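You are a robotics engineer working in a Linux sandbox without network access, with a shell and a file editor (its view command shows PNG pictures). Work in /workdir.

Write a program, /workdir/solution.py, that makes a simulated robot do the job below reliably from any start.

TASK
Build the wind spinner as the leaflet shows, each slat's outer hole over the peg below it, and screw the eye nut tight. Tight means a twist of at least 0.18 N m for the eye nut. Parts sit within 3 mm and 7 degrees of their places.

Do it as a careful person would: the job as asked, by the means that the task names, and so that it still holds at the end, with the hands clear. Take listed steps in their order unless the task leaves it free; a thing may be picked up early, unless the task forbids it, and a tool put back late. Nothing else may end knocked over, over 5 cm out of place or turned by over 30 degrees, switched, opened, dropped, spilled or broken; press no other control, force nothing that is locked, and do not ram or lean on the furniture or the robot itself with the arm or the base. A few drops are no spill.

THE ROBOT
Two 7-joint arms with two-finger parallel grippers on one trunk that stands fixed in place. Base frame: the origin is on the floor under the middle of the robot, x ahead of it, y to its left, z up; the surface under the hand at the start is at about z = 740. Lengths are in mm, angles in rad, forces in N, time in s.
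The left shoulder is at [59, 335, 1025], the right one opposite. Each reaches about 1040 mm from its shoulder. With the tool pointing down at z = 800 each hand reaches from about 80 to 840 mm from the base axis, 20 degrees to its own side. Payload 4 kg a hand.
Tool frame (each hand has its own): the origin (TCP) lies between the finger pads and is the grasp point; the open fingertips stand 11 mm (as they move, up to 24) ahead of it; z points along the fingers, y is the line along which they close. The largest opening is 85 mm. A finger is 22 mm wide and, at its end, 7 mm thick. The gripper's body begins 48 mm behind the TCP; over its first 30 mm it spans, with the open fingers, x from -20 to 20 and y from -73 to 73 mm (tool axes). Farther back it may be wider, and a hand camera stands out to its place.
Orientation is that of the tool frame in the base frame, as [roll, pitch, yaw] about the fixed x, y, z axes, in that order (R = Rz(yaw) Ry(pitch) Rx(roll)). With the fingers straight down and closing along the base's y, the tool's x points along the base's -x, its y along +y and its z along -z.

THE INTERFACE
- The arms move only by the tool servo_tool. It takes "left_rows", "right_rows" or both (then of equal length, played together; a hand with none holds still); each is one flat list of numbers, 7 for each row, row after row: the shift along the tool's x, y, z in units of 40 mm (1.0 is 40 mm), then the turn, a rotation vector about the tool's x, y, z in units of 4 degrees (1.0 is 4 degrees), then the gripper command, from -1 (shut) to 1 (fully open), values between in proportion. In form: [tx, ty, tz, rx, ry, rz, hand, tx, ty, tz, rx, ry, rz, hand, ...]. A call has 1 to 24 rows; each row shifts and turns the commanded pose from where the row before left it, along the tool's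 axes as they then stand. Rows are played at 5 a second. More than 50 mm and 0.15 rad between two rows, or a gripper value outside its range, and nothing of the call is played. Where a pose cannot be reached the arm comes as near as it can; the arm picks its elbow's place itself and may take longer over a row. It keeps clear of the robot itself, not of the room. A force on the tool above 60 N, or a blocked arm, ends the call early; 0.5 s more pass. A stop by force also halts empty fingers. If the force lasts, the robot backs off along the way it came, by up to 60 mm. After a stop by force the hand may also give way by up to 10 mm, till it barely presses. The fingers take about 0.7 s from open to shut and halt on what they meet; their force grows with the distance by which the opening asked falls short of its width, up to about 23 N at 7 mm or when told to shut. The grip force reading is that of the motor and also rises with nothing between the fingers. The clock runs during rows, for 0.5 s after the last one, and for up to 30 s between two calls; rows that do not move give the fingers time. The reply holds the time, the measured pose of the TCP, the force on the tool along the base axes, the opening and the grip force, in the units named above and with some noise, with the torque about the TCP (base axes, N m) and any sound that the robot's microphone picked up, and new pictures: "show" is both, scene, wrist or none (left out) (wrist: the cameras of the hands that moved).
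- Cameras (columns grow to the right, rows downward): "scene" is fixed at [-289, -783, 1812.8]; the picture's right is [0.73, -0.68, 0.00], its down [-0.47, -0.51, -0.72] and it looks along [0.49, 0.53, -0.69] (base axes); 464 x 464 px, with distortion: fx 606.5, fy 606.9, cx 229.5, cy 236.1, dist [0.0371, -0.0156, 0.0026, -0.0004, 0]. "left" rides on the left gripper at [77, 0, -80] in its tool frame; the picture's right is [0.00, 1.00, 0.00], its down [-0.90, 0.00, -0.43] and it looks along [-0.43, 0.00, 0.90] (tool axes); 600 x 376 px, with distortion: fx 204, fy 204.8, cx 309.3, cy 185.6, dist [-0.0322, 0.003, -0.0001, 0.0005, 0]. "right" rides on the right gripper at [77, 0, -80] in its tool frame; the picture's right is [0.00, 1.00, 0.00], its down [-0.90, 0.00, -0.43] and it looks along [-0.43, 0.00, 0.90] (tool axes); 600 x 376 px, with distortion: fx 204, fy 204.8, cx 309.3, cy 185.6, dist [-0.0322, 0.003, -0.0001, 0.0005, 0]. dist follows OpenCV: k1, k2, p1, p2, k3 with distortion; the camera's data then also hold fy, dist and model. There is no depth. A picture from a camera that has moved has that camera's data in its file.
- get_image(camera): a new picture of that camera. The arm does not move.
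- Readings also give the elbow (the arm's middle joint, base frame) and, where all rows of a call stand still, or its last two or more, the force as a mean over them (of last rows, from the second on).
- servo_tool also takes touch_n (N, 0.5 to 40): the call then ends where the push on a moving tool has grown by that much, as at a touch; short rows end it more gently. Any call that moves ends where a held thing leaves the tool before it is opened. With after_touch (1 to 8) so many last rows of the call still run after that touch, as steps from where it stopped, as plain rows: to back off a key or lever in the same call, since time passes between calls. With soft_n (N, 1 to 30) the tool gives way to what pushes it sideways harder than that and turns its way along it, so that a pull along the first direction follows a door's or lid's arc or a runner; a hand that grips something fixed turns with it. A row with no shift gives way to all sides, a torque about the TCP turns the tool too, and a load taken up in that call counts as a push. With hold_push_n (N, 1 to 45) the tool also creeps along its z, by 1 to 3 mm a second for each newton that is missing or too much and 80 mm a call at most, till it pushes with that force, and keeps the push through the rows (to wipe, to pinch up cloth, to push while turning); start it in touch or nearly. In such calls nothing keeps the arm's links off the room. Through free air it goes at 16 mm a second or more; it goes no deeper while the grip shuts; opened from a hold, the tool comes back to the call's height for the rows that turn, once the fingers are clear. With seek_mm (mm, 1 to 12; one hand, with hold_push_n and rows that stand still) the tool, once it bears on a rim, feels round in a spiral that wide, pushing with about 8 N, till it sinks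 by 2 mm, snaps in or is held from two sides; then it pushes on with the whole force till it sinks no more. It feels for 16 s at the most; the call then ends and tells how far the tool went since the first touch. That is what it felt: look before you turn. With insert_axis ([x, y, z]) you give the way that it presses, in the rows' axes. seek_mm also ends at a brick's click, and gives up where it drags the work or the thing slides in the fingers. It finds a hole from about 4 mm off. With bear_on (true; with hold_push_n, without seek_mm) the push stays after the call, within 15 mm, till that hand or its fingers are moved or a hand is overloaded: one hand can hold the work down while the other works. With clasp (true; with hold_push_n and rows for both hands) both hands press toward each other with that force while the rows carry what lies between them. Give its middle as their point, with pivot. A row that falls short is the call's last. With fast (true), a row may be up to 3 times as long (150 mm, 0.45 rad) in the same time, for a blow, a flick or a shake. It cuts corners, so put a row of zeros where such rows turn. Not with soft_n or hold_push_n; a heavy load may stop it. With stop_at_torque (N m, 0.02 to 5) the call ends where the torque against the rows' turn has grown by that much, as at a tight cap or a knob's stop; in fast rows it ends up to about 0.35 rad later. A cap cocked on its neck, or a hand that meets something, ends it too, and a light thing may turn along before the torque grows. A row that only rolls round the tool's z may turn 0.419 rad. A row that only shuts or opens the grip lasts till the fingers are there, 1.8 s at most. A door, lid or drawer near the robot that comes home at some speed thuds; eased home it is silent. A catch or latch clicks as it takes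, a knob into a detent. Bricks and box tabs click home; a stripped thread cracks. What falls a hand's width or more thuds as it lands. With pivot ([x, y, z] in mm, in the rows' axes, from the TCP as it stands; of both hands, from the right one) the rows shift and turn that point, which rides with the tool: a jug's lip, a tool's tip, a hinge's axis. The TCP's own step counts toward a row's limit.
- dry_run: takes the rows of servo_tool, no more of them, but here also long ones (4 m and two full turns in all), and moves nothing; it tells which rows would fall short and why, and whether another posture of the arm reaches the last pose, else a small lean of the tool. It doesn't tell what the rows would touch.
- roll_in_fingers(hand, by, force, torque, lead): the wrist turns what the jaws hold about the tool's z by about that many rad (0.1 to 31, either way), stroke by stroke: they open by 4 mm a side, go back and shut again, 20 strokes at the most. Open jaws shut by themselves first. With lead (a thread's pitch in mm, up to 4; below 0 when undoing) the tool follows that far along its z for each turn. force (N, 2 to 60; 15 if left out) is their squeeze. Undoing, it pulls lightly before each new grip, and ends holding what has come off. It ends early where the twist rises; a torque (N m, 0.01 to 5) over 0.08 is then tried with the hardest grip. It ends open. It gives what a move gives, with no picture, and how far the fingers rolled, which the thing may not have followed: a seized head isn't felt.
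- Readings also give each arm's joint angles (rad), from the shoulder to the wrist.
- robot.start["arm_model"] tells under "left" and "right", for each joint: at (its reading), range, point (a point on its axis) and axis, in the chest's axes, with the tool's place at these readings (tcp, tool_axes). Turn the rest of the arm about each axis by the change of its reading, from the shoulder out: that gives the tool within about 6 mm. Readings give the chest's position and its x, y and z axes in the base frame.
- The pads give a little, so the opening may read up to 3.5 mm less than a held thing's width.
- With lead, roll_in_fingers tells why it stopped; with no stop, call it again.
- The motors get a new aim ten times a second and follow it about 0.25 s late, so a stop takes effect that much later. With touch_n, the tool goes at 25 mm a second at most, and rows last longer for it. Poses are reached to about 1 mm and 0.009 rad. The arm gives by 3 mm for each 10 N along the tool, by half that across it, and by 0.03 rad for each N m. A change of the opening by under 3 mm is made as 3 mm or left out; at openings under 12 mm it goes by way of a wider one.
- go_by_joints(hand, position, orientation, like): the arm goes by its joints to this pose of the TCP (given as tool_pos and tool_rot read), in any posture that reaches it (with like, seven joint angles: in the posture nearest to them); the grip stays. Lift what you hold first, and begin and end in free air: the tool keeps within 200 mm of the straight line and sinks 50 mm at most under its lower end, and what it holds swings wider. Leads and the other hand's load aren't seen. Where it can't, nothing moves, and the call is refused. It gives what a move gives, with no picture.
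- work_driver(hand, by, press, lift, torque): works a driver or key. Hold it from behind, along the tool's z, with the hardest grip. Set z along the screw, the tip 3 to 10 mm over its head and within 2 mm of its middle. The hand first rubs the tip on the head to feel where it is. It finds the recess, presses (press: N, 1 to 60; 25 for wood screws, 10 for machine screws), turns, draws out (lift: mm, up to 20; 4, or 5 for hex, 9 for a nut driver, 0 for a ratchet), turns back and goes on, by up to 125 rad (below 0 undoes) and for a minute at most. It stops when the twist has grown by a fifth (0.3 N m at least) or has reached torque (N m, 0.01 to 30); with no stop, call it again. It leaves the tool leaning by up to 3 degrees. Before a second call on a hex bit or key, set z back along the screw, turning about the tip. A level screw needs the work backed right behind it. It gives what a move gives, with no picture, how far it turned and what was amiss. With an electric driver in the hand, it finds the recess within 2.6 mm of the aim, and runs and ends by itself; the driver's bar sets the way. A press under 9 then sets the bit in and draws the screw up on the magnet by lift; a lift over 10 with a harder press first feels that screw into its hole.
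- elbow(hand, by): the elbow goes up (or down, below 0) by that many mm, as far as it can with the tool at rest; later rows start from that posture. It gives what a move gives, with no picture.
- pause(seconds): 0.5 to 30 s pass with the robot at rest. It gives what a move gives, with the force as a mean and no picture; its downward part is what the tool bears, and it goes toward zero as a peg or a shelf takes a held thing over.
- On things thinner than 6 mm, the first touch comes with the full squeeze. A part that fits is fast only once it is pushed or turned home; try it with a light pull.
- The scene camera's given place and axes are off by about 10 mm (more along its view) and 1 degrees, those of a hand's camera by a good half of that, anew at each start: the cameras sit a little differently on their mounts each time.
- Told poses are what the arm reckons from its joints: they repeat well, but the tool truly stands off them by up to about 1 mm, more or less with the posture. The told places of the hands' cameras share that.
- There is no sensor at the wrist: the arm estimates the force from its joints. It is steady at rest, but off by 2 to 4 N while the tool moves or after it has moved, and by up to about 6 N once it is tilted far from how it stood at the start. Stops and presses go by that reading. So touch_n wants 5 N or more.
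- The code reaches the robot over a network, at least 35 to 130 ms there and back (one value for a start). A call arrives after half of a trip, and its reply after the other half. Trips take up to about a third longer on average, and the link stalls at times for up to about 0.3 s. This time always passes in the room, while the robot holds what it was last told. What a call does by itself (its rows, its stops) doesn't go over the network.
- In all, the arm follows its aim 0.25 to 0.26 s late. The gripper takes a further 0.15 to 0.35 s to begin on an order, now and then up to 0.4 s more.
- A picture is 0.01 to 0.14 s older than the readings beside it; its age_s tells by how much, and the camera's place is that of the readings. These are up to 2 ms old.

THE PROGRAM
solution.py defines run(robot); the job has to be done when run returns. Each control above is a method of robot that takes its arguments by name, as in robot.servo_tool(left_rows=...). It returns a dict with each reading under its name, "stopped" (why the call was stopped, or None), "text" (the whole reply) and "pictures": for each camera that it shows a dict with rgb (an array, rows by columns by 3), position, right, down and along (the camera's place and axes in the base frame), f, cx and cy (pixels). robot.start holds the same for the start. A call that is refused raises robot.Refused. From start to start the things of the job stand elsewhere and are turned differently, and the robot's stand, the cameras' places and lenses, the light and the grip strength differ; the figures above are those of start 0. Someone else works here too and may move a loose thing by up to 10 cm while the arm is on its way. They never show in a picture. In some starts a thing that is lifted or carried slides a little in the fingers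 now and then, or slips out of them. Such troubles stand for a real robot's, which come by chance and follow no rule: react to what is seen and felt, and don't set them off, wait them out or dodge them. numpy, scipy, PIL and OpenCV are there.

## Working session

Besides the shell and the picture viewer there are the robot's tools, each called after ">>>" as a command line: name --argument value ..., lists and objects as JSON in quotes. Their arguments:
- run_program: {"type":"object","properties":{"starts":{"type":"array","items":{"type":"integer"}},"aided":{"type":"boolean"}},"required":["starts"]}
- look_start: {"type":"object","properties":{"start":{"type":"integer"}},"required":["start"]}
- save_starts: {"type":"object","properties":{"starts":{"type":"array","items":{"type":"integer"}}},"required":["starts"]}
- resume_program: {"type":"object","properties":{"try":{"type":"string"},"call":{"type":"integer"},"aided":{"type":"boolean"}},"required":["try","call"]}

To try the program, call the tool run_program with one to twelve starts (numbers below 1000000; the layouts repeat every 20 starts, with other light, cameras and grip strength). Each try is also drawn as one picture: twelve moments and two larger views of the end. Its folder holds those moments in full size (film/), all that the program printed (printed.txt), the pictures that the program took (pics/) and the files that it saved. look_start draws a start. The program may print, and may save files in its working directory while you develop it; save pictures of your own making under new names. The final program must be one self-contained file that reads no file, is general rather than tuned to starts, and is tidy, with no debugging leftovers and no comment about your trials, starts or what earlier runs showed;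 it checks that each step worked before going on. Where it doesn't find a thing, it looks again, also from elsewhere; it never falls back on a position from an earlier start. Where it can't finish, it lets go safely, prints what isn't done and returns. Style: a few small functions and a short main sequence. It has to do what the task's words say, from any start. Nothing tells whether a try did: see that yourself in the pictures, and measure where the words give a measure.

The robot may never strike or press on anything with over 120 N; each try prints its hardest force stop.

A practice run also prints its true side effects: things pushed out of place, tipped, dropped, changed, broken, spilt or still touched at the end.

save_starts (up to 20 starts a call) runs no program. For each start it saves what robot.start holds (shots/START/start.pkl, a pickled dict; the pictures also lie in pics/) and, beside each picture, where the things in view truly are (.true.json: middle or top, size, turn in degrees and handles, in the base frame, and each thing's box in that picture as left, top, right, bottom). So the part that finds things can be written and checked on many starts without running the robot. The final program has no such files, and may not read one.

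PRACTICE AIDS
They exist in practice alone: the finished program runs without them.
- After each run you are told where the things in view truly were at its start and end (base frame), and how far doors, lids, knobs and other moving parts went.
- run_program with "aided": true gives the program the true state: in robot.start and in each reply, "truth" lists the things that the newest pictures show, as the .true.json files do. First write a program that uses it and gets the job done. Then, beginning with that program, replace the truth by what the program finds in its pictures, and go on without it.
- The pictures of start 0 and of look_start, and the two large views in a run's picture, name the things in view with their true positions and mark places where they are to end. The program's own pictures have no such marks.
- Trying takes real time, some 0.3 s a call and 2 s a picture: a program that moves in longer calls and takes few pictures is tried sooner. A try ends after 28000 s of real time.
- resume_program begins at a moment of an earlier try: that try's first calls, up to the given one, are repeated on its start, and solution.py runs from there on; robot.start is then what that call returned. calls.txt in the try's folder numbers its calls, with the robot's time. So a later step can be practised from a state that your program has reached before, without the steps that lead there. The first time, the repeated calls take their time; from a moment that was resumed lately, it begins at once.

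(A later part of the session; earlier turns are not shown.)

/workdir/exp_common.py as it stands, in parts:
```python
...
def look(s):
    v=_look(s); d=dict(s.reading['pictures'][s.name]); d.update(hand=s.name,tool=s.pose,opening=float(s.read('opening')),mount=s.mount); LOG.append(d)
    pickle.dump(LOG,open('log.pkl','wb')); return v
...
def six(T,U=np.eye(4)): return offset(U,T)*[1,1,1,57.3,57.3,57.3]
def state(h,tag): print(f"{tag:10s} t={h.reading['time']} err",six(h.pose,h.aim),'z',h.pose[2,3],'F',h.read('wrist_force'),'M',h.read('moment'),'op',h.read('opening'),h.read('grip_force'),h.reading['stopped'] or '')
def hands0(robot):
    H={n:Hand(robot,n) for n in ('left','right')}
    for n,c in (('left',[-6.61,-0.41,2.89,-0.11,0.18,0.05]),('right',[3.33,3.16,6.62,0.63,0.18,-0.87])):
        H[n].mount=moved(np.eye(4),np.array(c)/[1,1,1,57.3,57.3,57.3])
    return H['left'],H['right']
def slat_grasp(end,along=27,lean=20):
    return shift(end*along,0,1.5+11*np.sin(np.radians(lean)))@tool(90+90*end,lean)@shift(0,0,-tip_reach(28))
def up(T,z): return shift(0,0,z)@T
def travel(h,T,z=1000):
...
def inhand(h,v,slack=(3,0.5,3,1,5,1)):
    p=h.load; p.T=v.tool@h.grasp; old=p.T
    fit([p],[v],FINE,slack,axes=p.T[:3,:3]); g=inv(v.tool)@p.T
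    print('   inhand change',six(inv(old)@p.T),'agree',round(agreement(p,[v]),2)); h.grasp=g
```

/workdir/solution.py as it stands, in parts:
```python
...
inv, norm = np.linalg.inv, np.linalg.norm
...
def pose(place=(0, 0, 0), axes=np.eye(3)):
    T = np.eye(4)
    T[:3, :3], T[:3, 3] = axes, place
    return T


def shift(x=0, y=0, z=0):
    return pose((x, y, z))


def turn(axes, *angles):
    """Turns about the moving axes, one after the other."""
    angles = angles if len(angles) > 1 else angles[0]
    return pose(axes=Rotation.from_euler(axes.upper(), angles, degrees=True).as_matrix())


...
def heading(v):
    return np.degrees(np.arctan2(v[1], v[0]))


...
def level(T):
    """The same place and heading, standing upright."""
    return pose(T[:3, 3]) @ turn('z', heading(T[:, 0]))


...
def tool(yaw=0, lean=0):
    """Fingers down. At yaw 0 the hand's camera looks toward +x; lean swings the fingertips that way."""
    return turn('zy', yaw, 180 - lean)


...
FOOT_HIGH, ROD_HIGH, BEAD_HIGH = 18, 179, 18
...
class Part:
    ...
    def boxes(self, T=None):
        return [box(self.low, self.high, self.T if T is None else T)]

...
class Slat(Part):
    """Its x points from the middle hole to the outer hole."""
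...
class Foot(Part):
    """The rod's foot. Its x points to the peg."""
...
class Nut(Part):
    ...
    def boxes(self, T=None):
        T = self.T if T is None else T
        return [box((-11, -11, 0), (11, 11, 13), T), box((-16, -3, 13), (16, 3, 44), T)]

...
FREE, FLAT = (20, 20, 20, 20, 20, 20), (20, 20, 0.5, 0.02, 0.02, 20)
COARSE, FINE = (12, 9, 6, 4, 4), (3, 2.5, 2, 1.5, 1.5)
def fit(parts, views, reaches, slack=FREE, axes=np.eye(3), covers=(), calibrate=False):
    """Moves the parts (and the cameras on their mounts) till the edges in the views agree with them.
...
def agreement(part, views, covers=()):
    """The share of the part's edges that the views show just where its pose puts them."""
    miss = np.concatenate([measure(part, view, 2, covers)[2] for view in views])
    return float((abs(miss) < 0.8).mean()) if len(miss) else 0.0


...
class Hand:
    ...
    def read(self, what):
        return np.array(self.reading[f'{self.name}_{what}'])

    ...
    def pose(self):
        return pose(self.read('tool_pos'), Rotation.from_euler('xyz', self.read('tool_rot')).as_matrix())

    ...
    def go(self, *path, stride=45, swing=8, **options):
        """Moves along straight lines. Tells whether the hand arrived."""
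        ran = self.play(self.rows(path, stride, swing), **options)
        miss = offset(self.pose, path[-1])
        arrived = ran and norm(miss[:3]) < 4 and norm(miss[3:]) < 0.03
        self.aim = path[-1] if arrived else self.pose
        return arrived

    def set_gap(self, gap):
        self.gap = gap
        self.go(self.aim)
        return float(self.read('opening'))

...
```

View /workdir/runs/008_start0/film.png

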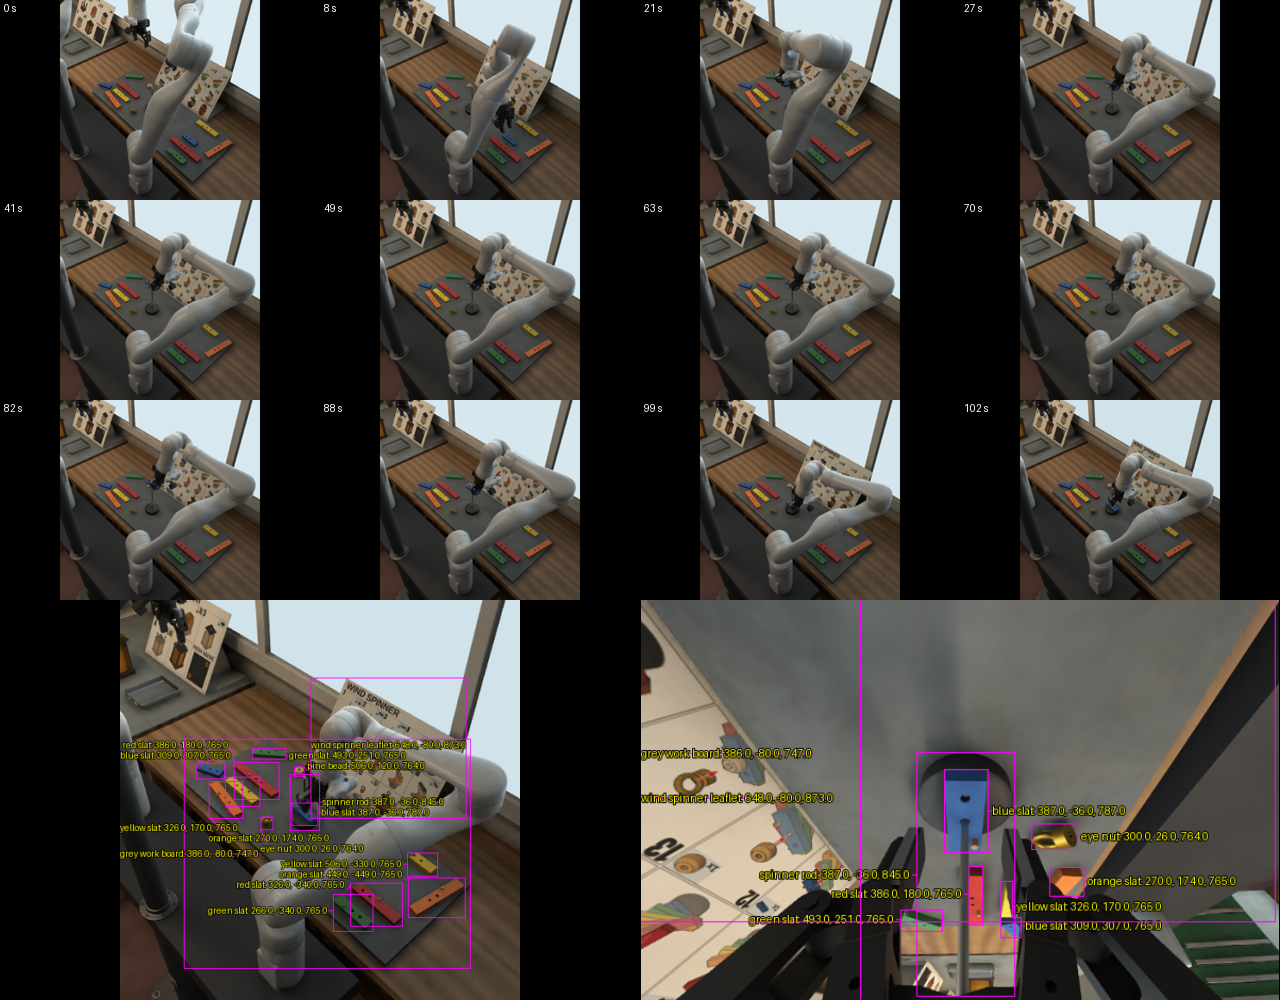

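```bash
cd /workdir; python -c "
import cv2,numpy as np
ims=[cv2.imread(f'runs/008_start0/pics/{n}_right.png') for n in ('019','023','088','091','094')]
ims=[cv2.resize(i[40:300,170:450],None,fx=2.2,fy=2.2,interpolation=cv2.INTER_CUBIC) for i in ims]
ims.append(ims[0]*0)
cv2.imwrite('my/z.png',np.vstack([np.hstack(ims[:3]),np.hstack(ims[3:])]))
"
```

```text
(no output)
```

View /workdir/my/z.png

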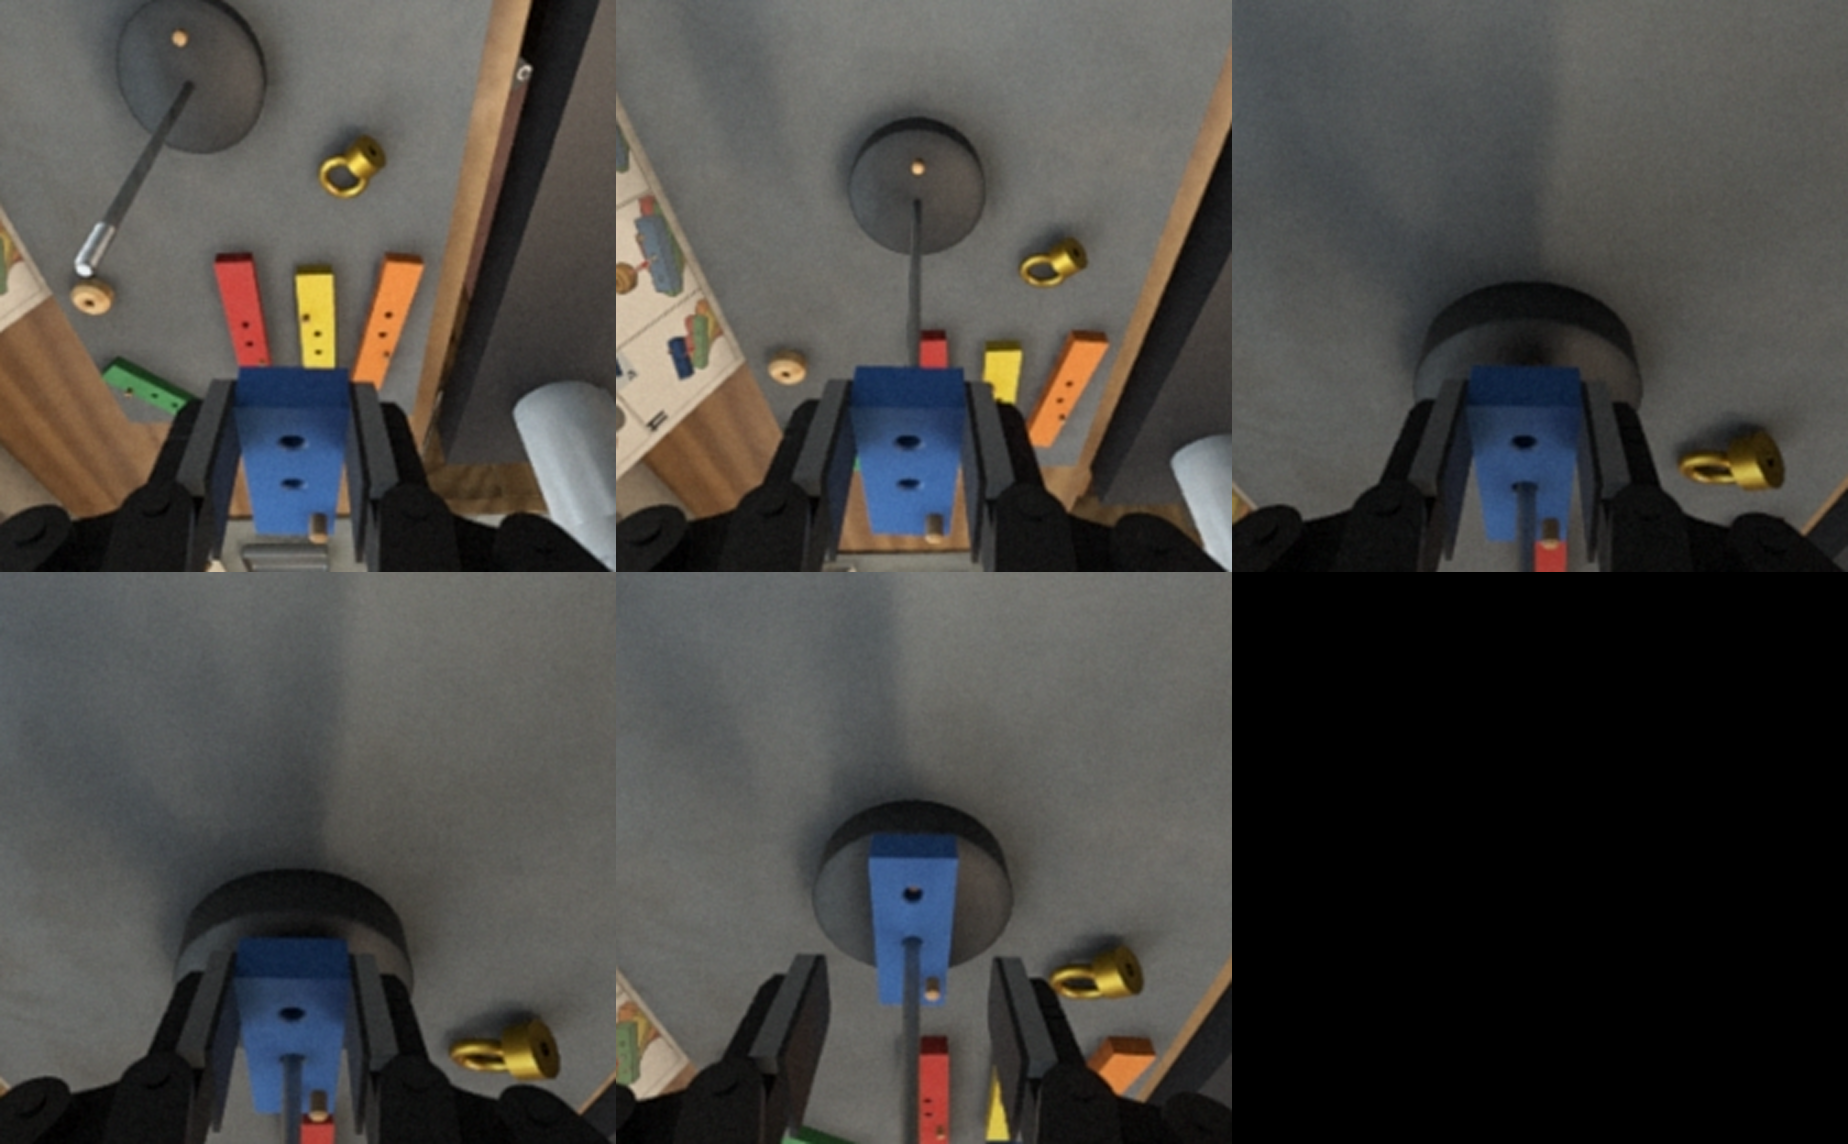

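```bash
cd /workdir; cat > exp2.py <<'EOF'
def run(robot):
    L,h=hands0(robot)
    L.go(shift(380,520,1100)@tool(0))
    s=Slat('blue',shift(386,-319,754.6)@turn('z',90)); foot=Foot('foot',shift(387,-34,754.6)@turn('z',266))
    G=slat_grasp(1)
    h.set_gap(42)
    travel(h,up(s.T@G,50)); v=h.look(); fit([s],[v],(6,4)+FINE,FLAT); print(six(s.T),agreement(s,[v]))
    h.go(up(s.T@G,15)); h.go(s.T@G,touch_n=6); state(h,'down')
    h.set_gap(0); state(h,'shut'); h.load=s; h.grasp=inv(h.pose)@s.T
    v=h.look(); inhand(h,v); inhand(h,v); inhand(h,v)
    P=foot.T@shift(0,0,FOOT_HIGH)
    tip=754.6+179
    def at(z,dx=0,dy=0): 
        Q=P@shift(dx,dy,0); Q[2,3]=z; return Q@inv(h.grasp)
    def rel(tag):
        print('   ',tag,'slat in foot frame',six(inv(P)@h.pose@h.grasp)-[0,0,161,0,0,0])
    def refit():
        nonlocal P
        travel(h,at(tip+25,-50,-60),900); v=h.look(); inhand(h,v)
        fit([foot],[v],(5,4)+FINE,FLAT,covers=s.boxes()); print('   foot',foot.T[:3,3],heading(foot.T[:,0]),agreement(foot,[v],s.boxes()))
        P=level(foot.T)@shift(0,0,FOOT_HIGH)
    h.go(up(h.aim,200)); refit()
    for dx,dy in ((0,0),(1.5,0),(-3,0),(0,2),(0,-2)):
        print('--- push',dx,dy)
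        h.go(at(tip+15,dx,dy),at(tip+3,dx,dy)); rel('above')
        h.go(at(tip-12,dx,dy),stride=2,touch_n=14); state(h,'in'); rel('in')
        h.go(up(h.aim,25),stride=5); 
    refit()
    for dx,dy in ((0,0),(3,0),(0,-3)):
        print('--- seek',dx,dy)
        h.go(at(tip+15,dx,dy),at(tip+1,dx,dy)); rel('above')
        h.go(h.aim,hold_push_n=8,seek_mm=4,insert_axis=[float(x) for x in -h.aim[2,:3]]); print(h.reading['text'][:500]); state(h,'in'); rel('in')
        h.aim=h.pose; Q=h.pose; Q[2,3]=at(tip+15)[2,3]; h.go(Q,stride=10); 
        refit()
    h.go(at(tip+15),at(tip+3)); h.go(at(tip-12),stride=2,touch_n=14); state(h,'in'); rel('in')
    h.go(at(P[2,3]+12),touch_n=10,stride=10); state(h,'slide'); rel('slide')
    h.go(at(P[2,3]-5),touch_n=14,stride=2); state(h,'seat'); rel('seat'); inhand(h,h.look())
    h.set_gap(42); h.go(up(h.aim,40)); v=h.look(); s.T=P; fit([s],[v],FINE,(1,1,5,1,1,3)); print(six(s.T),heading(s.T[:,0]))
EOF
cat src/[a-d]_*.py exp_common.py exp2.py > solution.py
```

```text
(no output)
```

>>> run_program --starts '[0]'

```text
start 0: the program ran to its end; ended at 99 s after 58 calls; force stops 0; side effects: none; picture: runs/009_start0/film.png
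truly, at the start (base frame, mm): spinner rod middle [387.0, -35.0, 845.0], turned 86.0 degrees; blue slat middle [309.0, 307.0, 765.0], turned 113.0 degrees; green slat middle [266.0, -340.0, 765.0], turned 90.0 degrees; yellow slat middle [326.0, 170.0, 765.0], turned -90.0 degrees; orange slat middle [449.0, -449.0, 765.0], turned -10.0 degrees; red slat middle [386.0, 180.0, 765.0], turned 90.0 degrees; red slat middle [326.0, -340.0, 765.0], turned -90.0 degrees; orange slat middle [270.0, 174.0, 765.0], turned 81.0 degrees; yellow slat middle [506.0, -330.0, 765.0], turned 90.0 degrees; green slat middle [493.0, 251.0, 765.0], turned -48.0 degrees; blue slat middle [386.0, -320.0, 765.0], turned -90.0 degrees; pine bead middle [506.0, 120.0, 764.0], turned -90.0 degrees; eye nut middle [300.0, 26.0, 764.0], turned 140.0 degrees; wind spinner leaflet middle [648.0, -80.0, 873.0], turned -90.0 degrees; grey work board middle [386.0, -80.0, 747.0], turned -90.0 degrees
truly, at the end (base frame, mm): spinner rod middle [387.0, -34.0, 845.0], turned 86.0 degrees; blue slat middle [309.0, 307.0, 765.0], turned 113.0 degrees; green slat middle [266.0, -340.0, 765.0], turned 90.0 degrees; yellow slat middle [326.0, 170.0, 765.0], turned -90.0 degrees; orange slat middle [449.0, -449.0, 765.0], turned -10.0 degrees; red slat middle [386.0, 180.0, 765.0], turned 90.0 degrees; red slat middle [326.0, -340.0, 765.0], turned -90.0 degrees; orange slat middle [270.0, 174.0, 765.0], turned 81.0 degrees; yellow slat middle [506.0, -330.0, 765.0], turned 90.0 degrees; green slat middle [493.0, 251.0, 765.0], turned -48.0 degrees; blue slat middle [386.0, -56.0, 826.0], turned 87.0 degrees; pine bead middle [506.0, 120.0, 764.0], turned -90.0 degrees; eye nut middle [300.0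, 26.0, 764.0], turned 140.0 degrees; grey work board middle [386.0, -80.0, 747.0], turned -90.0 degrees; wind spinner leaflet middle [648.0, -80.0, 873.0], turned -90.0 degrees
 1382.9]
right_tool_pos: [385.4, -69.1, 931.4]
right_tool_rot: [-3.14, 0.386, -1.614]
right_wrist_force: [-3.7, 0.7, 2.6]
right_mean force: [-3.1, 2.65, 6.69]
right_moment: 
in         t=64.3 err [0. 0. 0. 0. 0. 0.] z 931.4 F [-3.7  0.7  2.6] M [-0.27 -0.45 -0.28] op 27.9 23.1 stopped in row 1 (right hand): it sank and bears again, or is held from two sides; the commanded pose is now the measured one
    in slat in foot frame [  0.43   0.64 -25.12  -0.02   1.87  -0.25]
   inhand change [ 0.23  0.12  0.06 -0.17 -2.98  0.14] agree 0.32
   foot [387.1  -34.03 754.32] -93.16296852204168 0.9479166666666666
--- seek 0 -3
    above slat in foot frame [-0.02 -2.94  1.67 -0.11 -0.02 -0.03]
time: 79.5
left_tool_pos: [379.9, 519.7, 1099.7]
left_tool_rot: [-3.141, 0.002, 3.142]
left_wrist_force: [0.9, -1.2, 1.2]
left_mean force: [0.85, -1.1, 1.34]
left_moment: [0.17, 0.17, -0.18]
left_opening: 85.2
left_grip_force: 0.1
left_joint angles: [-1.484, 0.567, -1.606, 1.508, 0.569, 1.641, 3.06]
left_elbow: [67.1, 551.2, 1382.9]
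right_tool_pos: [382.7, -73.7, 877.2]
right_tool_rot: [-3.13, 0.548, -1.63]
right_wrist_force: [-4.0, 0.4, 2.2]
right_mean force: [-2.28, -0.12, 2.67]
right_moment: 
in         t=79.5 err [0. 0. 0. 0. 0. 0.] z 877.2 F [-4.   0.4  2.2] M [-0.38 -0.42 -0.37] op 27.9 22.6 
    in slat in foot frame [  2.2   -1.02 -73.33   0.27   8.17  -1.15]
   inhand change [-0.34  0.07  0.36  0.03  1.4   0.26] agree 0.3
   foot [387.14 -33.8  754.21] -93.47673234921675 0.9375
in         t=87.5 err [ 0.35  0.44 -0.48 -0.12 -0.04  0.1 ] z 944.0 F [-3.6  2.7  2.5] M [-0.57 -0.49 -0.19] op 27.9 22.3 
    in slat in foot frame [ -0.41   0.28 -12.16   0.04  -0.11   0.1 ]
slide      t=93.8 err [0. 0. 0. 0. 0. 0.] z 815.1 F [-3.9  1.   1.1] M [-0.25 -0.36 -0.26] op 27.9 22.9 stopped in row 14 (right hand): the force on the tool changed by as much as was asked; the commanded pose now lies on the row's line, as far along as the tool got
    slide slat in foot frame [  -0.99    0.52 -140.82    0.2     0.29    0.09]
seat       t=95.4 err [0. 0. 0. 0. 0. 0.] z 815.1 F [-3.9  1.8  0.6] M [-0.31 -0.41 -0.29] op 27.9 22.5 stopped in row 5 (right hand): the force on the tool changed by as much as was asked; the commanded pose now lies on the row's line, as far along as the tool got
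    seat slat in foot frame [  -1.05    0.51 -140.89   -0.17    0.17    0.19]
   inhand change [ 1.6  -0.13 -1.    0.41 -1.91 -0.06] agree 0.33
[387.   -33.87 773.76   0.22   0.03 -93.71] -93.70179389054448
```

```bash
cd /workdir; cut -c1-330 runs/009_start0/printed.txt
```

```text
[ 386.4  -319.64  754.32   -0.     -0.     89.85] 0.9885057471264368
down       t=10.6 err [ 0.41  0.02 -0.15  0.29 -0.03  0.06] z 782.3 F [-3.2  0.5  1.2] M [-0.14 -0.67  0.29] op 42.5 0.1 
shut       t=11.9 err [ 0.41  0.02 -0.25  0.18  0.02  0.04] z 782.2 F [-3.6  0.4  1.2] M [-0.14 -0.7   0.31] op 27.9 22.5 
   inhand change [-1.96 -0.22 -0.86 -0.08  0.29 -0.18] agree 0.95
   inhand change [ 0.02 -0.05  0.03 -0.13 -0.02  0.01] agree 0.95
   inhand change [-0.23  0.03 -0.14 -0.05  0.09 -0.01] agree 0.95
   inhand change [-1.38 -0.19  0.2   0.24 -0.01  0.02] agree 0.96
   foot [386.96 -34.04 754.51] -93.43317864960062 0.9479166666666666
--- push 0 0
    above slat in foot frame [ 0.26  0.23  3.5   0.21  0.12 -0.24]
in         t=24.5 err [ 0.24  0.29 -0.37  0.22 -0.17 -0.11] z 950.1 F [-0.6  2.6  1.7] M [-0.16 -0.02 -0.1 ] op 27.9 22.7 
    in slat in foot frame [ -0.42   0.38 -12.12   0.16   0.23  -0.11]
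--- push 1.5 0
    above slat in foot frame [ 1.14  0.52  2.8   0.27  0.12 -0.26]
in         t=29.1 err [ 0.63  0.08  2.13  0.45 -0.24 -0.13] z 952.6 F [-3.7  0.3  4.1] M [ 0.01 -0.32 -0.18] op 27.9 23.0 
    in slat in foot frame [ 1.15  0.82 -9.47  0.21  0.46 -0.13]
--- push -3 0
    above slat in foot frame [-4.05  0.16  3.1   0.16  0.12 -0.11]
in         t=33.8 err [ 0.36  0.59  2.33  0.5  -0.3  -0.15] z 952.8 F [-3.9  0.3  8.3] M [-0.23 -0.44 -0.21] op 27.9 22.5 
    in slat in foot frame [-3.87  0.56 -9.23  0.27  0.52 -0.15]
--- push 0 2
    above slat in foot frame [-1.28  2.4   2.1   0.16  0.12 -0.22]
in         t=38.4 err [ 0.04  1.01  0.63  0.22 -0.17 -0.11] z 951.1 F [-2.8 -0.1  4. ] M [-0.18 -0.14 -0.17] op 27.9 23.1 
    in slat in foot frame [ -1.13   2.14 -11.12   0.16   0.23  -0.11]
--- push 0 -2
    above slat in foot frame [-2.01 -2.23  2.1   0.16  0.12 -0.11]
in         t=43.0 err [ 1.04  1.27 -0.47  0.1  -0.28 -0.38] z 950.0 F [-1.3  0.7  3.5] M [-0.23 -0.24 -0.29] op 27.9 22.7 
    in slat in foot frame [ -1.39  -0.65 -12.3    0.27   0.12  -0.38]
   inhand change [ 3.11  0.26  2.32 -0.16  0.49 -0.85] agree 0.29
   foot [387.05 -34.16 754.43] -92.66604776307709 0.9479166666666666
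--- seek 0 0
    above slat in foot frame [-1.95  0.34 -0.06  0.22  0.05  0.09]
time: 54.9
left_tool_pos: [379.9, 519.7, 1099.7]
left_tool_rot: [-3.141, 0.002, 3.142]
left_wrist_force: [0.2, 0.2, 0.4]
left_mean force: [0.33, 0.23, 0.81]
left_moment: [0.02, -0.05, -0.1]
left_opening: 85.2
left_grip_force: 0.0
left_joint angles: [-1.484, 0.567, -1.606, 1.508, 0.569, 1.641, 3.06]
left_elbow: [67.1, 551.2, 1382.9]
right_tool_pos: [386.2, -69.0, 934.0]
right_tool_rot: [-3.131, 0.44, -1.588]
right_wrist_force: [-2.5, 1.0, 1.1]
right_mean force: [-2.43, -1.01, 6.31]
right_moment: 
in         t=54.9 err [0. 0. 0. 0. 0. 0.] z 934.0 F [-2.5  1.   1.1] M [-0.46 -0.35 -0.2 ] op 27.9 23.1 stopped in row 1 (right hand): it sank and bears again, or is held from two sides; the commanded pose is now the measured one
    in slat in foot frame [ -3.24   0.29 -22.29   0.22   6.24   0.41]
   inhand change [ 2.06  0.31  1.89  0.13 -1.26  0.26] agree 0.29
   foot [386.86 -34.07 754.41] -93.0438887264853 0.9583333333333334
--- seek 3 0
    above slat in foot frame [ 3.34 -0.11  1.35  0.   -0.02  0.21]
time: 64.3
left_tool_pos: [379.9, 519.7, 1099.7]
left_tool_rot: [-3.141, 0.002, 3.142]
left_wrist_force: [0.7, -0.8, 1.5]
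left_mean force: [0.61, -0.66, 1.54]
left_moment: [0.19, 0.12, -0.15]
left_opening: 85.2
left_grip_force: 0.0
left_joint angles: [-1.484, 0.567, -1.606, 1.508, 0.569, 1.641, 3.06]
left_elbow: [67.1, 551.2, 1382.9]
right_tool_pos: [385.4, -69.1, 931.4]
right_tool_rot: [-3.14, 0.386, -1.614]
right_wrist_force: [-3.7, 0.7, 2.6]
right_mean force: [-3.1, 2.65, 6.69]
right_moment: 
in         t=64.3 err [0. 0. 0. 0. 0. 0.] z 931.4 F [-3.7  0.7  2.6] M [-0.27 -0.45 -0.28] op 27.9 23.1 stopped in row 1 (right hand): it sank and bears again, or is held from two sides; the commanded pose is now the measured one
    in slat in foot frame [  0.43   0.64 -25.12  -0.02   1.87  -0.25]
   inhand change [ 0.23  0.12  0.06 -0.17 -2.98  0.14] agree 0.32
   foot [387.1  -34.03 754.32] -93.16296852204168 0.9479166666666666
--- seek 0 -3
    above slat in foot frame [-0.02 -2.94  1.67 -0.11 -0.02 -0.03]
time: 79.5
left_tool_pos: [379.9, 519.7, 1099.7]
left_tool_rot: [-3.141, 0.002, 3.142]
left_wrist_force: [0.9, -1.2, 1.2]
left_mean force: [0.85, -1.1, 1.34]
left_moment: [0.17, 0.17, -0.18]
left_opening: 85.2
left_grip_force: 0.1
left_joint angles: [-1.484, 0.567, -1.606, 1.508, 0.569, 1.641, 3.06]
left_elbow: [67.1, 551.2, 1382.9]
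right_tool_pos: [382.7, -73.7, 877.2]
right_tool_rot: [-3.13, 0.548, -1.63]
right_wrist_force: [-4.0, 0.4, 2.2]
right_mean force: [-2.28, -0.12, 2.67]
right_moment: 
in         t=79.5 err [0. 0. 0. 0. 0. 0.] z 877.2 F [-4.   0.4  2.2] M [-0.38 -0.42 -0.37] op 27.9 22.6 
    in slat in foot frame [  2.2   -1.02 -73.33   0.27   8.17  -1.15]
   inhand change [-0.34  0.07  0.36  0.03  1.4   0.26] agree 0.3
   foot [387.14 -33.8  754.21] -93.47673234921675 0.9375
in         t=87.5 err [ 0.35  0.44 -0.48 -0.12 -0.04  0.1 ] z 944.0 F [-3.6  2.7  2.5] M [-0.57 -0.49 -0.19] op 27.9 22.3 
    in slat in foot frame [ -0.41   0.28 -12.16   0.04  -0.11   0.1 ]
slide      t=93.8 err [0. 0. 0. 0. 0. 0.] z 815.1 F [-3.9  1.   1.1] M [-0.25 -0.36 -0.26] op 27.9 22.9 stopped in row 14 (right hand): the force on the tool changed by as much as was asked; the commanded pose now lies on the row's line, as far along as the tool got
    slide slat in foot frame [  -0.99    0.52 -140.82    0.2     0.29    0.09]
seat       t=95.4 err [0. 0. 0. 0. 0. 0.] z 815.1 F [-3.9  1.8  0.6] M [-0.31 -0.41 -0.29] op 27.9 22.5 stopped in row 5 (right hand): the force on the tool changed by as much as was asked; the commanded pose now lies on the row's line, as far along as the tool got
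    seat slat in foot frame [  -1.05    0.51 -140.89   -0.17    0.17    0.19]
   inhand change [ 1.6  -0.13 -1.    0.41 -1.91 -0.06] agree 0.33
[387.   -33.87 773.76   0.22   0.03 -93.71] -93.70179389054448
```

```bash
cd /workdir; cat > exp3.py <<'EOF'
def run(robot):
    L,h=hands0(robot)
    L.go(shift(380,520,1100)@tool(0))
    s=Slat('blue',shift(386,-319,754.6)@turn('z',90)); foot=Foot('foot',shift(387,-34,754.6)@turn('z',266))
    G=slat_grasp(1,2,30)
    h.set_gap(42)
    travel(h,up(s.T@G,60)); v=h.look(); fit([s],[v],(6,4)+FINE,FLAT); print(six(s.T),agreement(s,[v]))
    h.go(up(s.T@G,15)); h.go(s.T@G,touch_n=6); state(h,'down'); v=h.look(); fit([s],[v],FINE,FLAT); print(six(s.T),agreement(s,[v]))
    h.set_gap(0); state(h,'shut'); h.load=s; h.grasp=inv(h.pose)@s.T
    v=h.look(); inhand(h,v); inhand(h,v)
    P=foot.T@shift(0,0,FOOT_HIGH)
    tip=754.6+179
    def at(z,dx=0,dy=0): 
        Q=P@shift(dx,dy,0); Q[2,3]=z; return Q@inv(h.grasp)
    def rel(): return (six(inv(P)@h.pose@h.grasp)-[0,0,161,0,0,0])[:3]
    def refit():
        nonlocal P
        travel(h,at(tip+20,0,-40),900); v=h.look(); g=h.grasp; inhand(h,v,(3,0.5,3,1,15,1))
        fit([foot],[v],(5,4)+FINE,FLAT,covers=s.boxes()); print('   foot',foot.T[:3,3],heading(foot.T[:,0]),agreement(foot,[v],s.boxes()))
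        return g
    h.go(up(h.aim,200)); refit(); P=level(foot.T)@shift(0,0,FOOT_HIGH)
    for k,(dx,dy) in enumerate(((0,0),(-1,0),(1,0),(0,1),(0,-1),(-2,0),(2,0),(0,2),(0,-2),(-3,0),(3,0),(0,3),(0,-3),(-4,0),(4,0))):
        h.go(at(tip+15,dx,dy),at(tip+3,dx,dy)); a=rel(); f=h.read('wrist_force')
        ok=h.go(at(tip-9,dx,dy),stride=2,touch_n=10); print('push',dx,dy,'above',a,'in',rel(),'dF',h.read('wrist_force')-f,(h.reading['stopped'] or '')[:17])
        h.go(up(h.aim,25),stride=5)
        if k%3==2: h.grasp=refit()
    h.go(at(tip+15),at(tip+3)); h.go(at(tip-12),stride=2,touch_n=10); state(h,'in'); print(rel())
    h.go(at(P[2,3]+12),touch_n=10,stride=10); state(h,'slide'); print(rel()); inhand(h,h.look())
    h.go(at(P[2,3]-5),touch_n=14,stride=2); state(h,'seat'); print(rel()); inhand(h,h.look())
    h.set_gap(42); h.go(up(h.aim,40)); v=h.look(); s.T=P; fit([s],[v],FINE,(1,1,5,1,1,3)); print(six(s.T),heading(s.T[:,0]))
EOF
cat src/[a-d]_*.py exp_common.py exp3.py > solution.py
```

```text
(no output)
```

>>> run_program --starts '[0]'

```text
start 0: the program ran to its end; ended at 114 s after 84 calls; force stops 0; side effects: none; picture: runs/010_start0/film.png
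truly, at the start (base frame, mm): spinner rod middle [387.0, -35.0, 845.0], turned 86.0 degrees; blue slat middle [309.0, 307.0, 765.0], turned 113.0 degrees; green slat middle [266.0, -340.0, 765.0], turned 90.0 degrees; yellow slat middle [326.0, 170.0, 765.0], turned -90.0 degrees; orange slat middle [449.0, -449.0, 765.0], turned -10.0 degrees; red slat middle [386.0, 180.0, 765.0], turned 90.0 degrees; red slat middle [326.0, -340.0, 765.0], turned -90.0 degrees; orange slat middle [270.0, 174.0, 765.0], turned 81.0 degrees; yellow slat middle [506.0, -330.0, 765.0], turned 90.0 degrees; green slat middle [493.0, 251.0, 765.0], turned -48.0 degrees; blue slat middle [386.0, -320.0, 765.0], turned -90.0 degrees; pine bead middle [506.0, 120.0, 764.0], turned -90.0 degrees; eye nut middle [300.0, 26.0, 764.0], turned 140.0 degrees; wind spinner leaflet middle [648.0, -80.0, 873.0], turned -90.0 degrees; grey work board middle [386.0, -80.0, 747.0], turned -90.0 degrees
truly, at the end (base frame, mm): spinner rod middle [387.0, -35.0, 845.0], turned 86.0 degrees; blue slat middle [309.0, 307.0, 765.0], turned 113.0 degrees; green slat middle [266.0, -340.0, 765.0], turned 90.0 degrees; yellow slat middle [326.0, 170.0, 765.0], turned -90.0 degrees; orange slat middle [449.0, -449.0, 765.0], turned -10.0 degrees; red slat middle [386.0, 180.0, 765.0], turned 90.0 degrees; red slat middle [326.0, -340.0, 765.0], turned -90.0 degrees; orange slat middle [270.0, 174.0, 765.0], turned 81.0 degrees; yellow slat middle [506.0, -330.0, 765.0], turned 90.0 degrees; green slat middle [493.0, 251.0, 765.0], turned -48.0 degrees; blue slat middle [387.0, -36.0, 787.0], turned 88.0 degrees; pine bead middle [506.0, 120.0, 764.0], turned -90.0 degrees; eye nut middle [301.0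, 26.0, 764.0], turned 140.0 degrees; grey work board middle [386.0, -80.0, 747.0], turned -90.0 degrees; wind spinner leaflet middle [648.0, -80.0, 873.0], turned -90.0 degrees
 inhand change [-0.3   0.08  0.28 -0.1  -0.02  0.06] agree 0.83
   foot [386.74 -33.49 754.19] -93.4482834875809 0.8333333333333334
push 0 1 above [-0.09  1.67  3.59] in [-0.04  0.77 -9.21] dF [-0.3  2.   1. ] 
push 0 -1 above [-0.32 -1.64  3.09] in [ 0.22 -0.41 -8.71] dF [0.1 0.8 0.1] 
push -2 0 above [-1.91  0.07  3.29] in [-1.91  0.28 -1.47] dF [-0.2 -1.2  1. ] stopped in row 6 
   inhand change [-0.53 -0.11  0.29 -0.11 -0.17 -0.04] agree 0.84
   foot [386.73 -33.42 753.96] -92.14252451717226 0.84375
push 2 0 above [1.79 0.27 2.42] in [ 2.23 -0.18 -8.83] dF [1.5 2.7 1.6] 
push 0 2 above [0.13 1.47 3.32] in [-0.55  0.95 -2.17] dF [-0.2  0.6 -0.3] stopped in row 6 
push 0 -2 above [ 0.04 -0.79  2.78] in [ 0.45 -0.39 -9.24] dF [0.8 1.1 1.8] 
   inhand change [-0.32  0.07  0.22 -0.01 -0.18 -0.08] agree 0.8
   foot [386.79 -33.62 753.72] -93.06137690470075 0.875
push -3 0 above [-2.17  1.15  3.38] in [-2.31  1.03 -0.85] dF [-0.5 -0.1  0.9] stopped in row 6 
push 3 0 above [ 2.74 -0.61  3.42] in [ 2.84 -0.03 -0.58] dF [0.3 0.1 1.2] stopped in row 6 
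push 0 3 above [0.39 2.12 2.72] in [ 0.04  3.09 -0.58] dF [-0.4  1.6  1.4] stopped in row 6 
   inhand change [-0.6  -0.29  0.03 -0.15 -0.16  0.03] agree 0.81
   foot [386.53 -33.57 753.54] -92.39482327512323 0.8541666666666666
push 0 -3 above [-0.01 -3.51  2.32] in [-0.39 -2.69 -0.8 ] dF [-0.8  0.3 -0.2] stopped in row 6 
push -4 0 above [-3.2  -0.89  3.39] in [-4.12  0.11 -0.51] dF [-1.8  0.1  0.6] stopped in row 6 
push 4 0 above [ 4.23 -0.83  2.78] in [ 4.12 -0.44 -0.52] dF [-0.6  0.  -2.1] stopped in row 6 
   inhand change [ 0.03  0.15  0.07 -0.25 -0.25 -0.01] agree 0.83
   foot [386.8  -33.75 753.38] -92.63150971600784 0.8541666666666666
in         t=101.1 err [-0.51  0.06 -0.28 -0.35  0.14  0.3 ] z 949.4 F [-1.4  2.3  0.2] M [-0.43 -0.12 -0.26] op 27.9 22.9 
[  0.15  -0.65 -12.14]
slide      t=107.1 err [-0.21 -0.34 -0.14 -0.24  0.14  0.3 ] z 812.3 F [-3.3  1.4  1.7] M [-0.34 -0.4  -0.4 ] op 27.9 22.8 
[   0.47   -0.33 -149.21]
   inhand change [-0.01 -0.15  0.4  -0.08 -0.03 -0.05] agree 0.8
seat       t=110.2 err [0. 0. 0. 0. 0. 0.] z 803.4 F [-4.2  1.3  3.9] M [-0.36 -0.36 -0.43] op 27.9 22.5 stopped in row 9 (right hand): the force on the tool changed by as much as was asked; the commanded pose now lies on the row's line, as far along as the tool got
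[   0.11   -0.64 -157.5 ]
   inhand change [ 0.26  0.28  0.22  0.01 -0.37  0.12] agree 0.78
[386.36 -34.32 776.03   0.21   0.04 -92.55] -92.54142685470447
```

```bash
cd /workdir; cut -c1-230 runs/010_start0/printed.txt | head -32
```

```text
[ 386.54 -319.51  754.27    0.     -0.     90.01] 1.0
down       t=10.6 err [ 0.26 -0.86 -0.75  0.09 -0.08 -0.06] z 781.6 F [-3.8  0.7  0.6] M [-0.18 -0.73  0.42] op 42.5 0.0 
[ 386.49 -320.14  754.15   -0.      0.     89.82] 0.896551724137931
shut       t=13.3 err [ 0.46 -0.76 -0.35 -0.02 -0.18  0.  ] z 782.0 F [-3.8  0.7  1.1] M [-0.23 -0.74  0.45] op 27.9 22.5 
   inhand change [-0.59 -0.59 -0.1  -0.04  0.08 -0.31] agree 0.94
   inhand change [ 0.11 -0.1   0.16 -0.15  0.15  0.08] agree 0.89
   inhand change [-0.9  -0.11 -0.27 -0.09 -0.12 -0.1 ] agree 0.89
   foot [386.73 -33.68 754.36] -93.00883537440038 0.8333333333333334
push 0 0 above [0.57 0.81 2.52] in [ 0.11  0.76 -9.04] dF [-1.4  2.5  0.4] 
push -1 0 above [-0.85  1.01  3.02] in [-0.54  0.79 -2.58] dF [-1.   0.3  2. ] stopped in row 6 
push 1 0 above [0.5  0.08 3.22] in [ 0.43  0.37 -8.04] dF [-1.5  1.4 -0.7] 
   inhand change [-0.3   0.08  0.28 -0.1  -0.02  0.06] agree 0.83
   foot [386.74 -33.49 754.19] -93.4482834875809 0.8333333333333334
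push 0 1 above [-0.09  1.67  3.59] in [-0.04  0.77 -9.21] dF [-0.3  2.   1. ] 
push 0 -1 above [-0.32 -1.64  3.09] in [ 0.22 -0.41 -8.71] dF [0.1 0.8 0.1] 
push -2 0 above [-1.91  0.07  3.29] in [-1.91  0.28 -1.47] dF [-0.2 -1.2  1. ] stopped in row 6 
   inhand change [-0.53 -0.11  0.29 -0.11 -0.17 -0.04] agree 0.84
   foot [386.73 -33.42 753.96] -92.14252451717226 0.84375
push 2 0 above [1.79 0.27 2.42] in [ 2.23 -0.18 -8.83] dF [1.5 2.7 1.6] 
push 0 2 above [0.13 1.47 3.32] in [-0.55  0.95 -2.17] dF [-0.2  0.6 -0.3] stopped in row 6 
push 0 -2 above [ 0.04 -0.79  2.78] in [ 0.45 -0.39 -9.24] dF [0.8 1.1 1.8] 
   inhand change [-0.32  0.07  0.22 -0.01 -0.18 -0.08] agree 0.8
   foot [386.79 -33.62 753.72] -93.06137690470075 0.875
push -3 0 above [-2.17  1.15  3.38] in [-2.31  1.03 -0.85] dF [-0.5 -0.1  0.9] stopped in row 6 
push 3 0 above [ 2.74 -0.61  3.42] in [ 2.84 -0.03 -0.58] dF [0.3 0.1 1.2] stopped in row 6 
push 0 3 above [0.39 2.12 2.72] in [ 0.04  3.09 -0.58] dF [-0.4  1.6  1.4] stopped in row 6 
   inhand change [-0.6  -0.29  0.03 -0.15 -0.16  0.03] agree 0.81
   foot [386.53 -33.57 753.54] -92.39482327512323 0.8541666666666666
push 0 -3 above [-0.01 -3.51  2.32] in [-0.39 -2.69 -0.8 ] dF [-0.8  0.3 -0.2] stopped in row 6 
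push -4 0 above [-3.2  -0.89  3.39] in [-4.12  0.11 -0.51] dF [-1.8  0.1  0.6] stopped in row 6 
push 4 0 above [ 4.23 -0.83  2.78] in [ 4.12 -0.44 -0.52] dF [-0.6  0.  -2.1] stopped in row 6 
   inhand change [ 0.03  0.15  0.07 -0.25 -0.25 -0.01] agree 0.83
```

```bash
cd /workdir; tail -8 runs/010_start0/calls.txt; python - <<'EOF'
import json
d=json.load(open('shots/0/pics/000_scene.true.json'))
print({k:v for k,v in d.items() if k!='things'})
for t in d['things'][:3]+d['things'][-4:]: print(t)
EOF
cat > exp4.py <<'EOF'
def run(robot):
    L,h=hands0(robot)
    h.gap=42
    h.go(up(h.aim,150)); h.go(shift(380,-300,1050)@tool(90))
    h.set_gap(85)
    h.go(shift(387,-140,900)@tool(90,45),shift(387,-110,850)@tool(90,45)@shift(0,0,0)); h.look()
    h.go(shift(387,-160,900)@tool(90,45),shift(330,-130,900)@tool(30,45),shift(300,-75,850)@tool(10,45)); state(h,'x'); h.look()
EOF
cat src/[a-d]_*.py exp_common.py exp4.py > solution.py
```

```text
77 101.1 s servo_tool
78 107.1 s servo_tool
79 107.9 s servo_tool
80 110.2 s servo_tool
81 110.9 s servo_tool
82 112.1 s servo_tool
83 112.9 s servo_tool
84 113.6 s servo_tool
{'time_s': 0.0}
{'name': 'spinner rod', 'centre': [387.0, -35.0, 845.0], 'size': [80.0, 80.0, 179.0], 'yaw': 86.0, 'tilt': 0, 'foot_top_z': [755.0, 934.0], 'box': [197, 198, 216, 258]}
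{'name': 'blue slat', 'centre': [309.0, 307.0, 765.0], 'size': [80.0, 28.0, 21.0], 'yaw': 113.0, 'tilt': 0, 'foot_top_z': [755.0, 776.0], 'box': [88, 189, 121, 207]}
{'name': 'green slat', 'centre': [266.0, -340.0, 765.0], 'size': [105.0, 28.0, 21.0], 'yaw': 90.0, 'tilt': 0, 'foot_top_z': [755.0, 776.0], 'box': [247, 341, 293, 384]}
{'name': 'pine bead', 'centre': [506.0, 120.0, 764.0], 'size': [30.0, 30.0, 18.0], 'yaw': -90.0, 'tilt': 0, 'foot_top_z': [755.0, 773.0], 'box': [202, 193, 214, 204]}
{'name': 'eye nut', 'centre': [300.0, 26.0, 764.0], 'size': [36.0, 24.0, 44.0], 'yaw': 140.0, 'tilt': 107, 'foot_top_z': [746.0, 781.0], 'box': [163, 251, 177, 266]}
{'name': 'wind spinner leaflet', 'centre': [648.0, -80.0, 873.0], 'size': [420.0, 193.0, 265.0], 'yaw': -90.0, 'tilt': 0, 'foot_top_z': [740.0, 1005.0], 'box': [219, 121, 401, 283]}
{'name': 'grey work board', 'centre': [386.0, -80.0, 747.0], 'size': [800.0, 320.0, 15.0], 'yaw': -90.0, 'tilt': 0, 'foot_top_z': [740.0, 755.0], 'box': [74, 161, 406, 427]}
```

>>> resume_program --try "010_start0" --call 84

```text
start 0: the program ran to its end; ended at 122 s after 7 calls; force stops 0; side effects: spinner slat3 is still touched; picture: runs/011_start0/film.png
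truly, at the start (base frame, mm): spinner rod middle [387.0, -35.0, 845.0], turned 86.0 degrees; blue slat middle [309.0, 307.0, 765.0], turned 113.0 degrees; green slat middle [266.0, -340.0, 765.0], turned 90.0 degrees; yellow slat middle [326.0, 170.0, 765.0], turned -90.0 degrees; orange slat middle [449.0, -449.0, 765.0], turned -10.0 degrees; red slat middle [386.0, 180.0, 765.0], turned 90.0 degrees; red slat middle [326.0, -340.0, 765.0], turned -90.0 degrees; orange slat middle [270.0, 174.0, 765.0], turned 81.0 degrees; yellow slat middle [506.0, -330.0, 765.0], turned 90.0 degrees; green slat middle [493.0, 251.0, 765.0], turned -48.0 degrees; blue slat middle [386.0, -320.0, 765.0], turned -90.0 degrees; pine bead middle [506.0, 120.0, 764.0], turned -90.0 degrees; eye nut middle [300.0, 26.0, 764.0], turned 140.0 degrees; wind spinner leaflet middle [648.0, -80.0, 873.0], turned -90.0 degrees; grey work board middle [386.0, -80.0, 747.0], turned -90.0 degrees
truly, at the end (base frame, mm): spinner rod middle [387.0, -35.0, 845.0], turned 86.0 degrees; blue slat middle [309.0, 307.0, 765.0], turned 113.0 degrees; green slat middle [266.0, -340.0, 765.0], turned 90.0 degrees; yellow slat middle [326.0, 170.0, 765.0], turned -90.0 degrees; orange slat middle [450.0, -446.0, 765.0], turned -11.0 degrees; red slat middle [386.0, 180.0, 765.0], turned 90.0 degrees; red slat middle [326.0, -340.0, 765.0], turned -90.0 degrees; orange slat middle [270.0, 174.0, 765.0], turned 81.0 degrees; yellow slat middle [506.0, -330.0, 765.0], turned 90.0 degrees; green slat middle [493.0, 251.0, 765.0], turned -48.0 degrees; blue slat middle [387.0, -35.0, 787.0], turned 88.0 degrees; pine bead middle [506.0, 120.0, 764.0], turned -90.0 degrees; eye nut middle [301.0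, 26.0, 764.0], turned 140.0 degrees; grey work board middle [386.0, -80.0, 747.0], turned -90.0 degrees; wind spinner leaflet middle [648.0, -80.0, 873.0], turned -90.0 degrees
x          t=121.4 err [0. 0. 0. 0. 0. 0.] z 903.0 F [-1.7  2.8  1.2] M [-0.57 -0.01 -0.26] op 85.2 0.0
```

```bash
cd /workdir; ls runs/011_start0/pics; python -c "
import cv2,numpy as np,glob
f=sorted(glob.glob('runs/011_start0/pics/*_right.png'))[-2:]
ims=[cv2.resize(cv2.imread(n)[60:330,130:490],None,fx=2.5,fy=2.5,interpolation=cv2.INTER_CUBIC) for n in f]
g=cv2.resize(cv2.imread('runs/011_start0/film.png')[600:,:640],None,fx=1.6875,fy=1.6875)
a=np.hstack(ims); b=np.zeros_like(a); b[:,:g.shape[1]]=g
cv2.imwrite('my/z.png',np.vstack([a,b]))
"
```

```text
103_right.json
103_right.png
109_right.json
109_right.png
111_right.json
111_right.png
```

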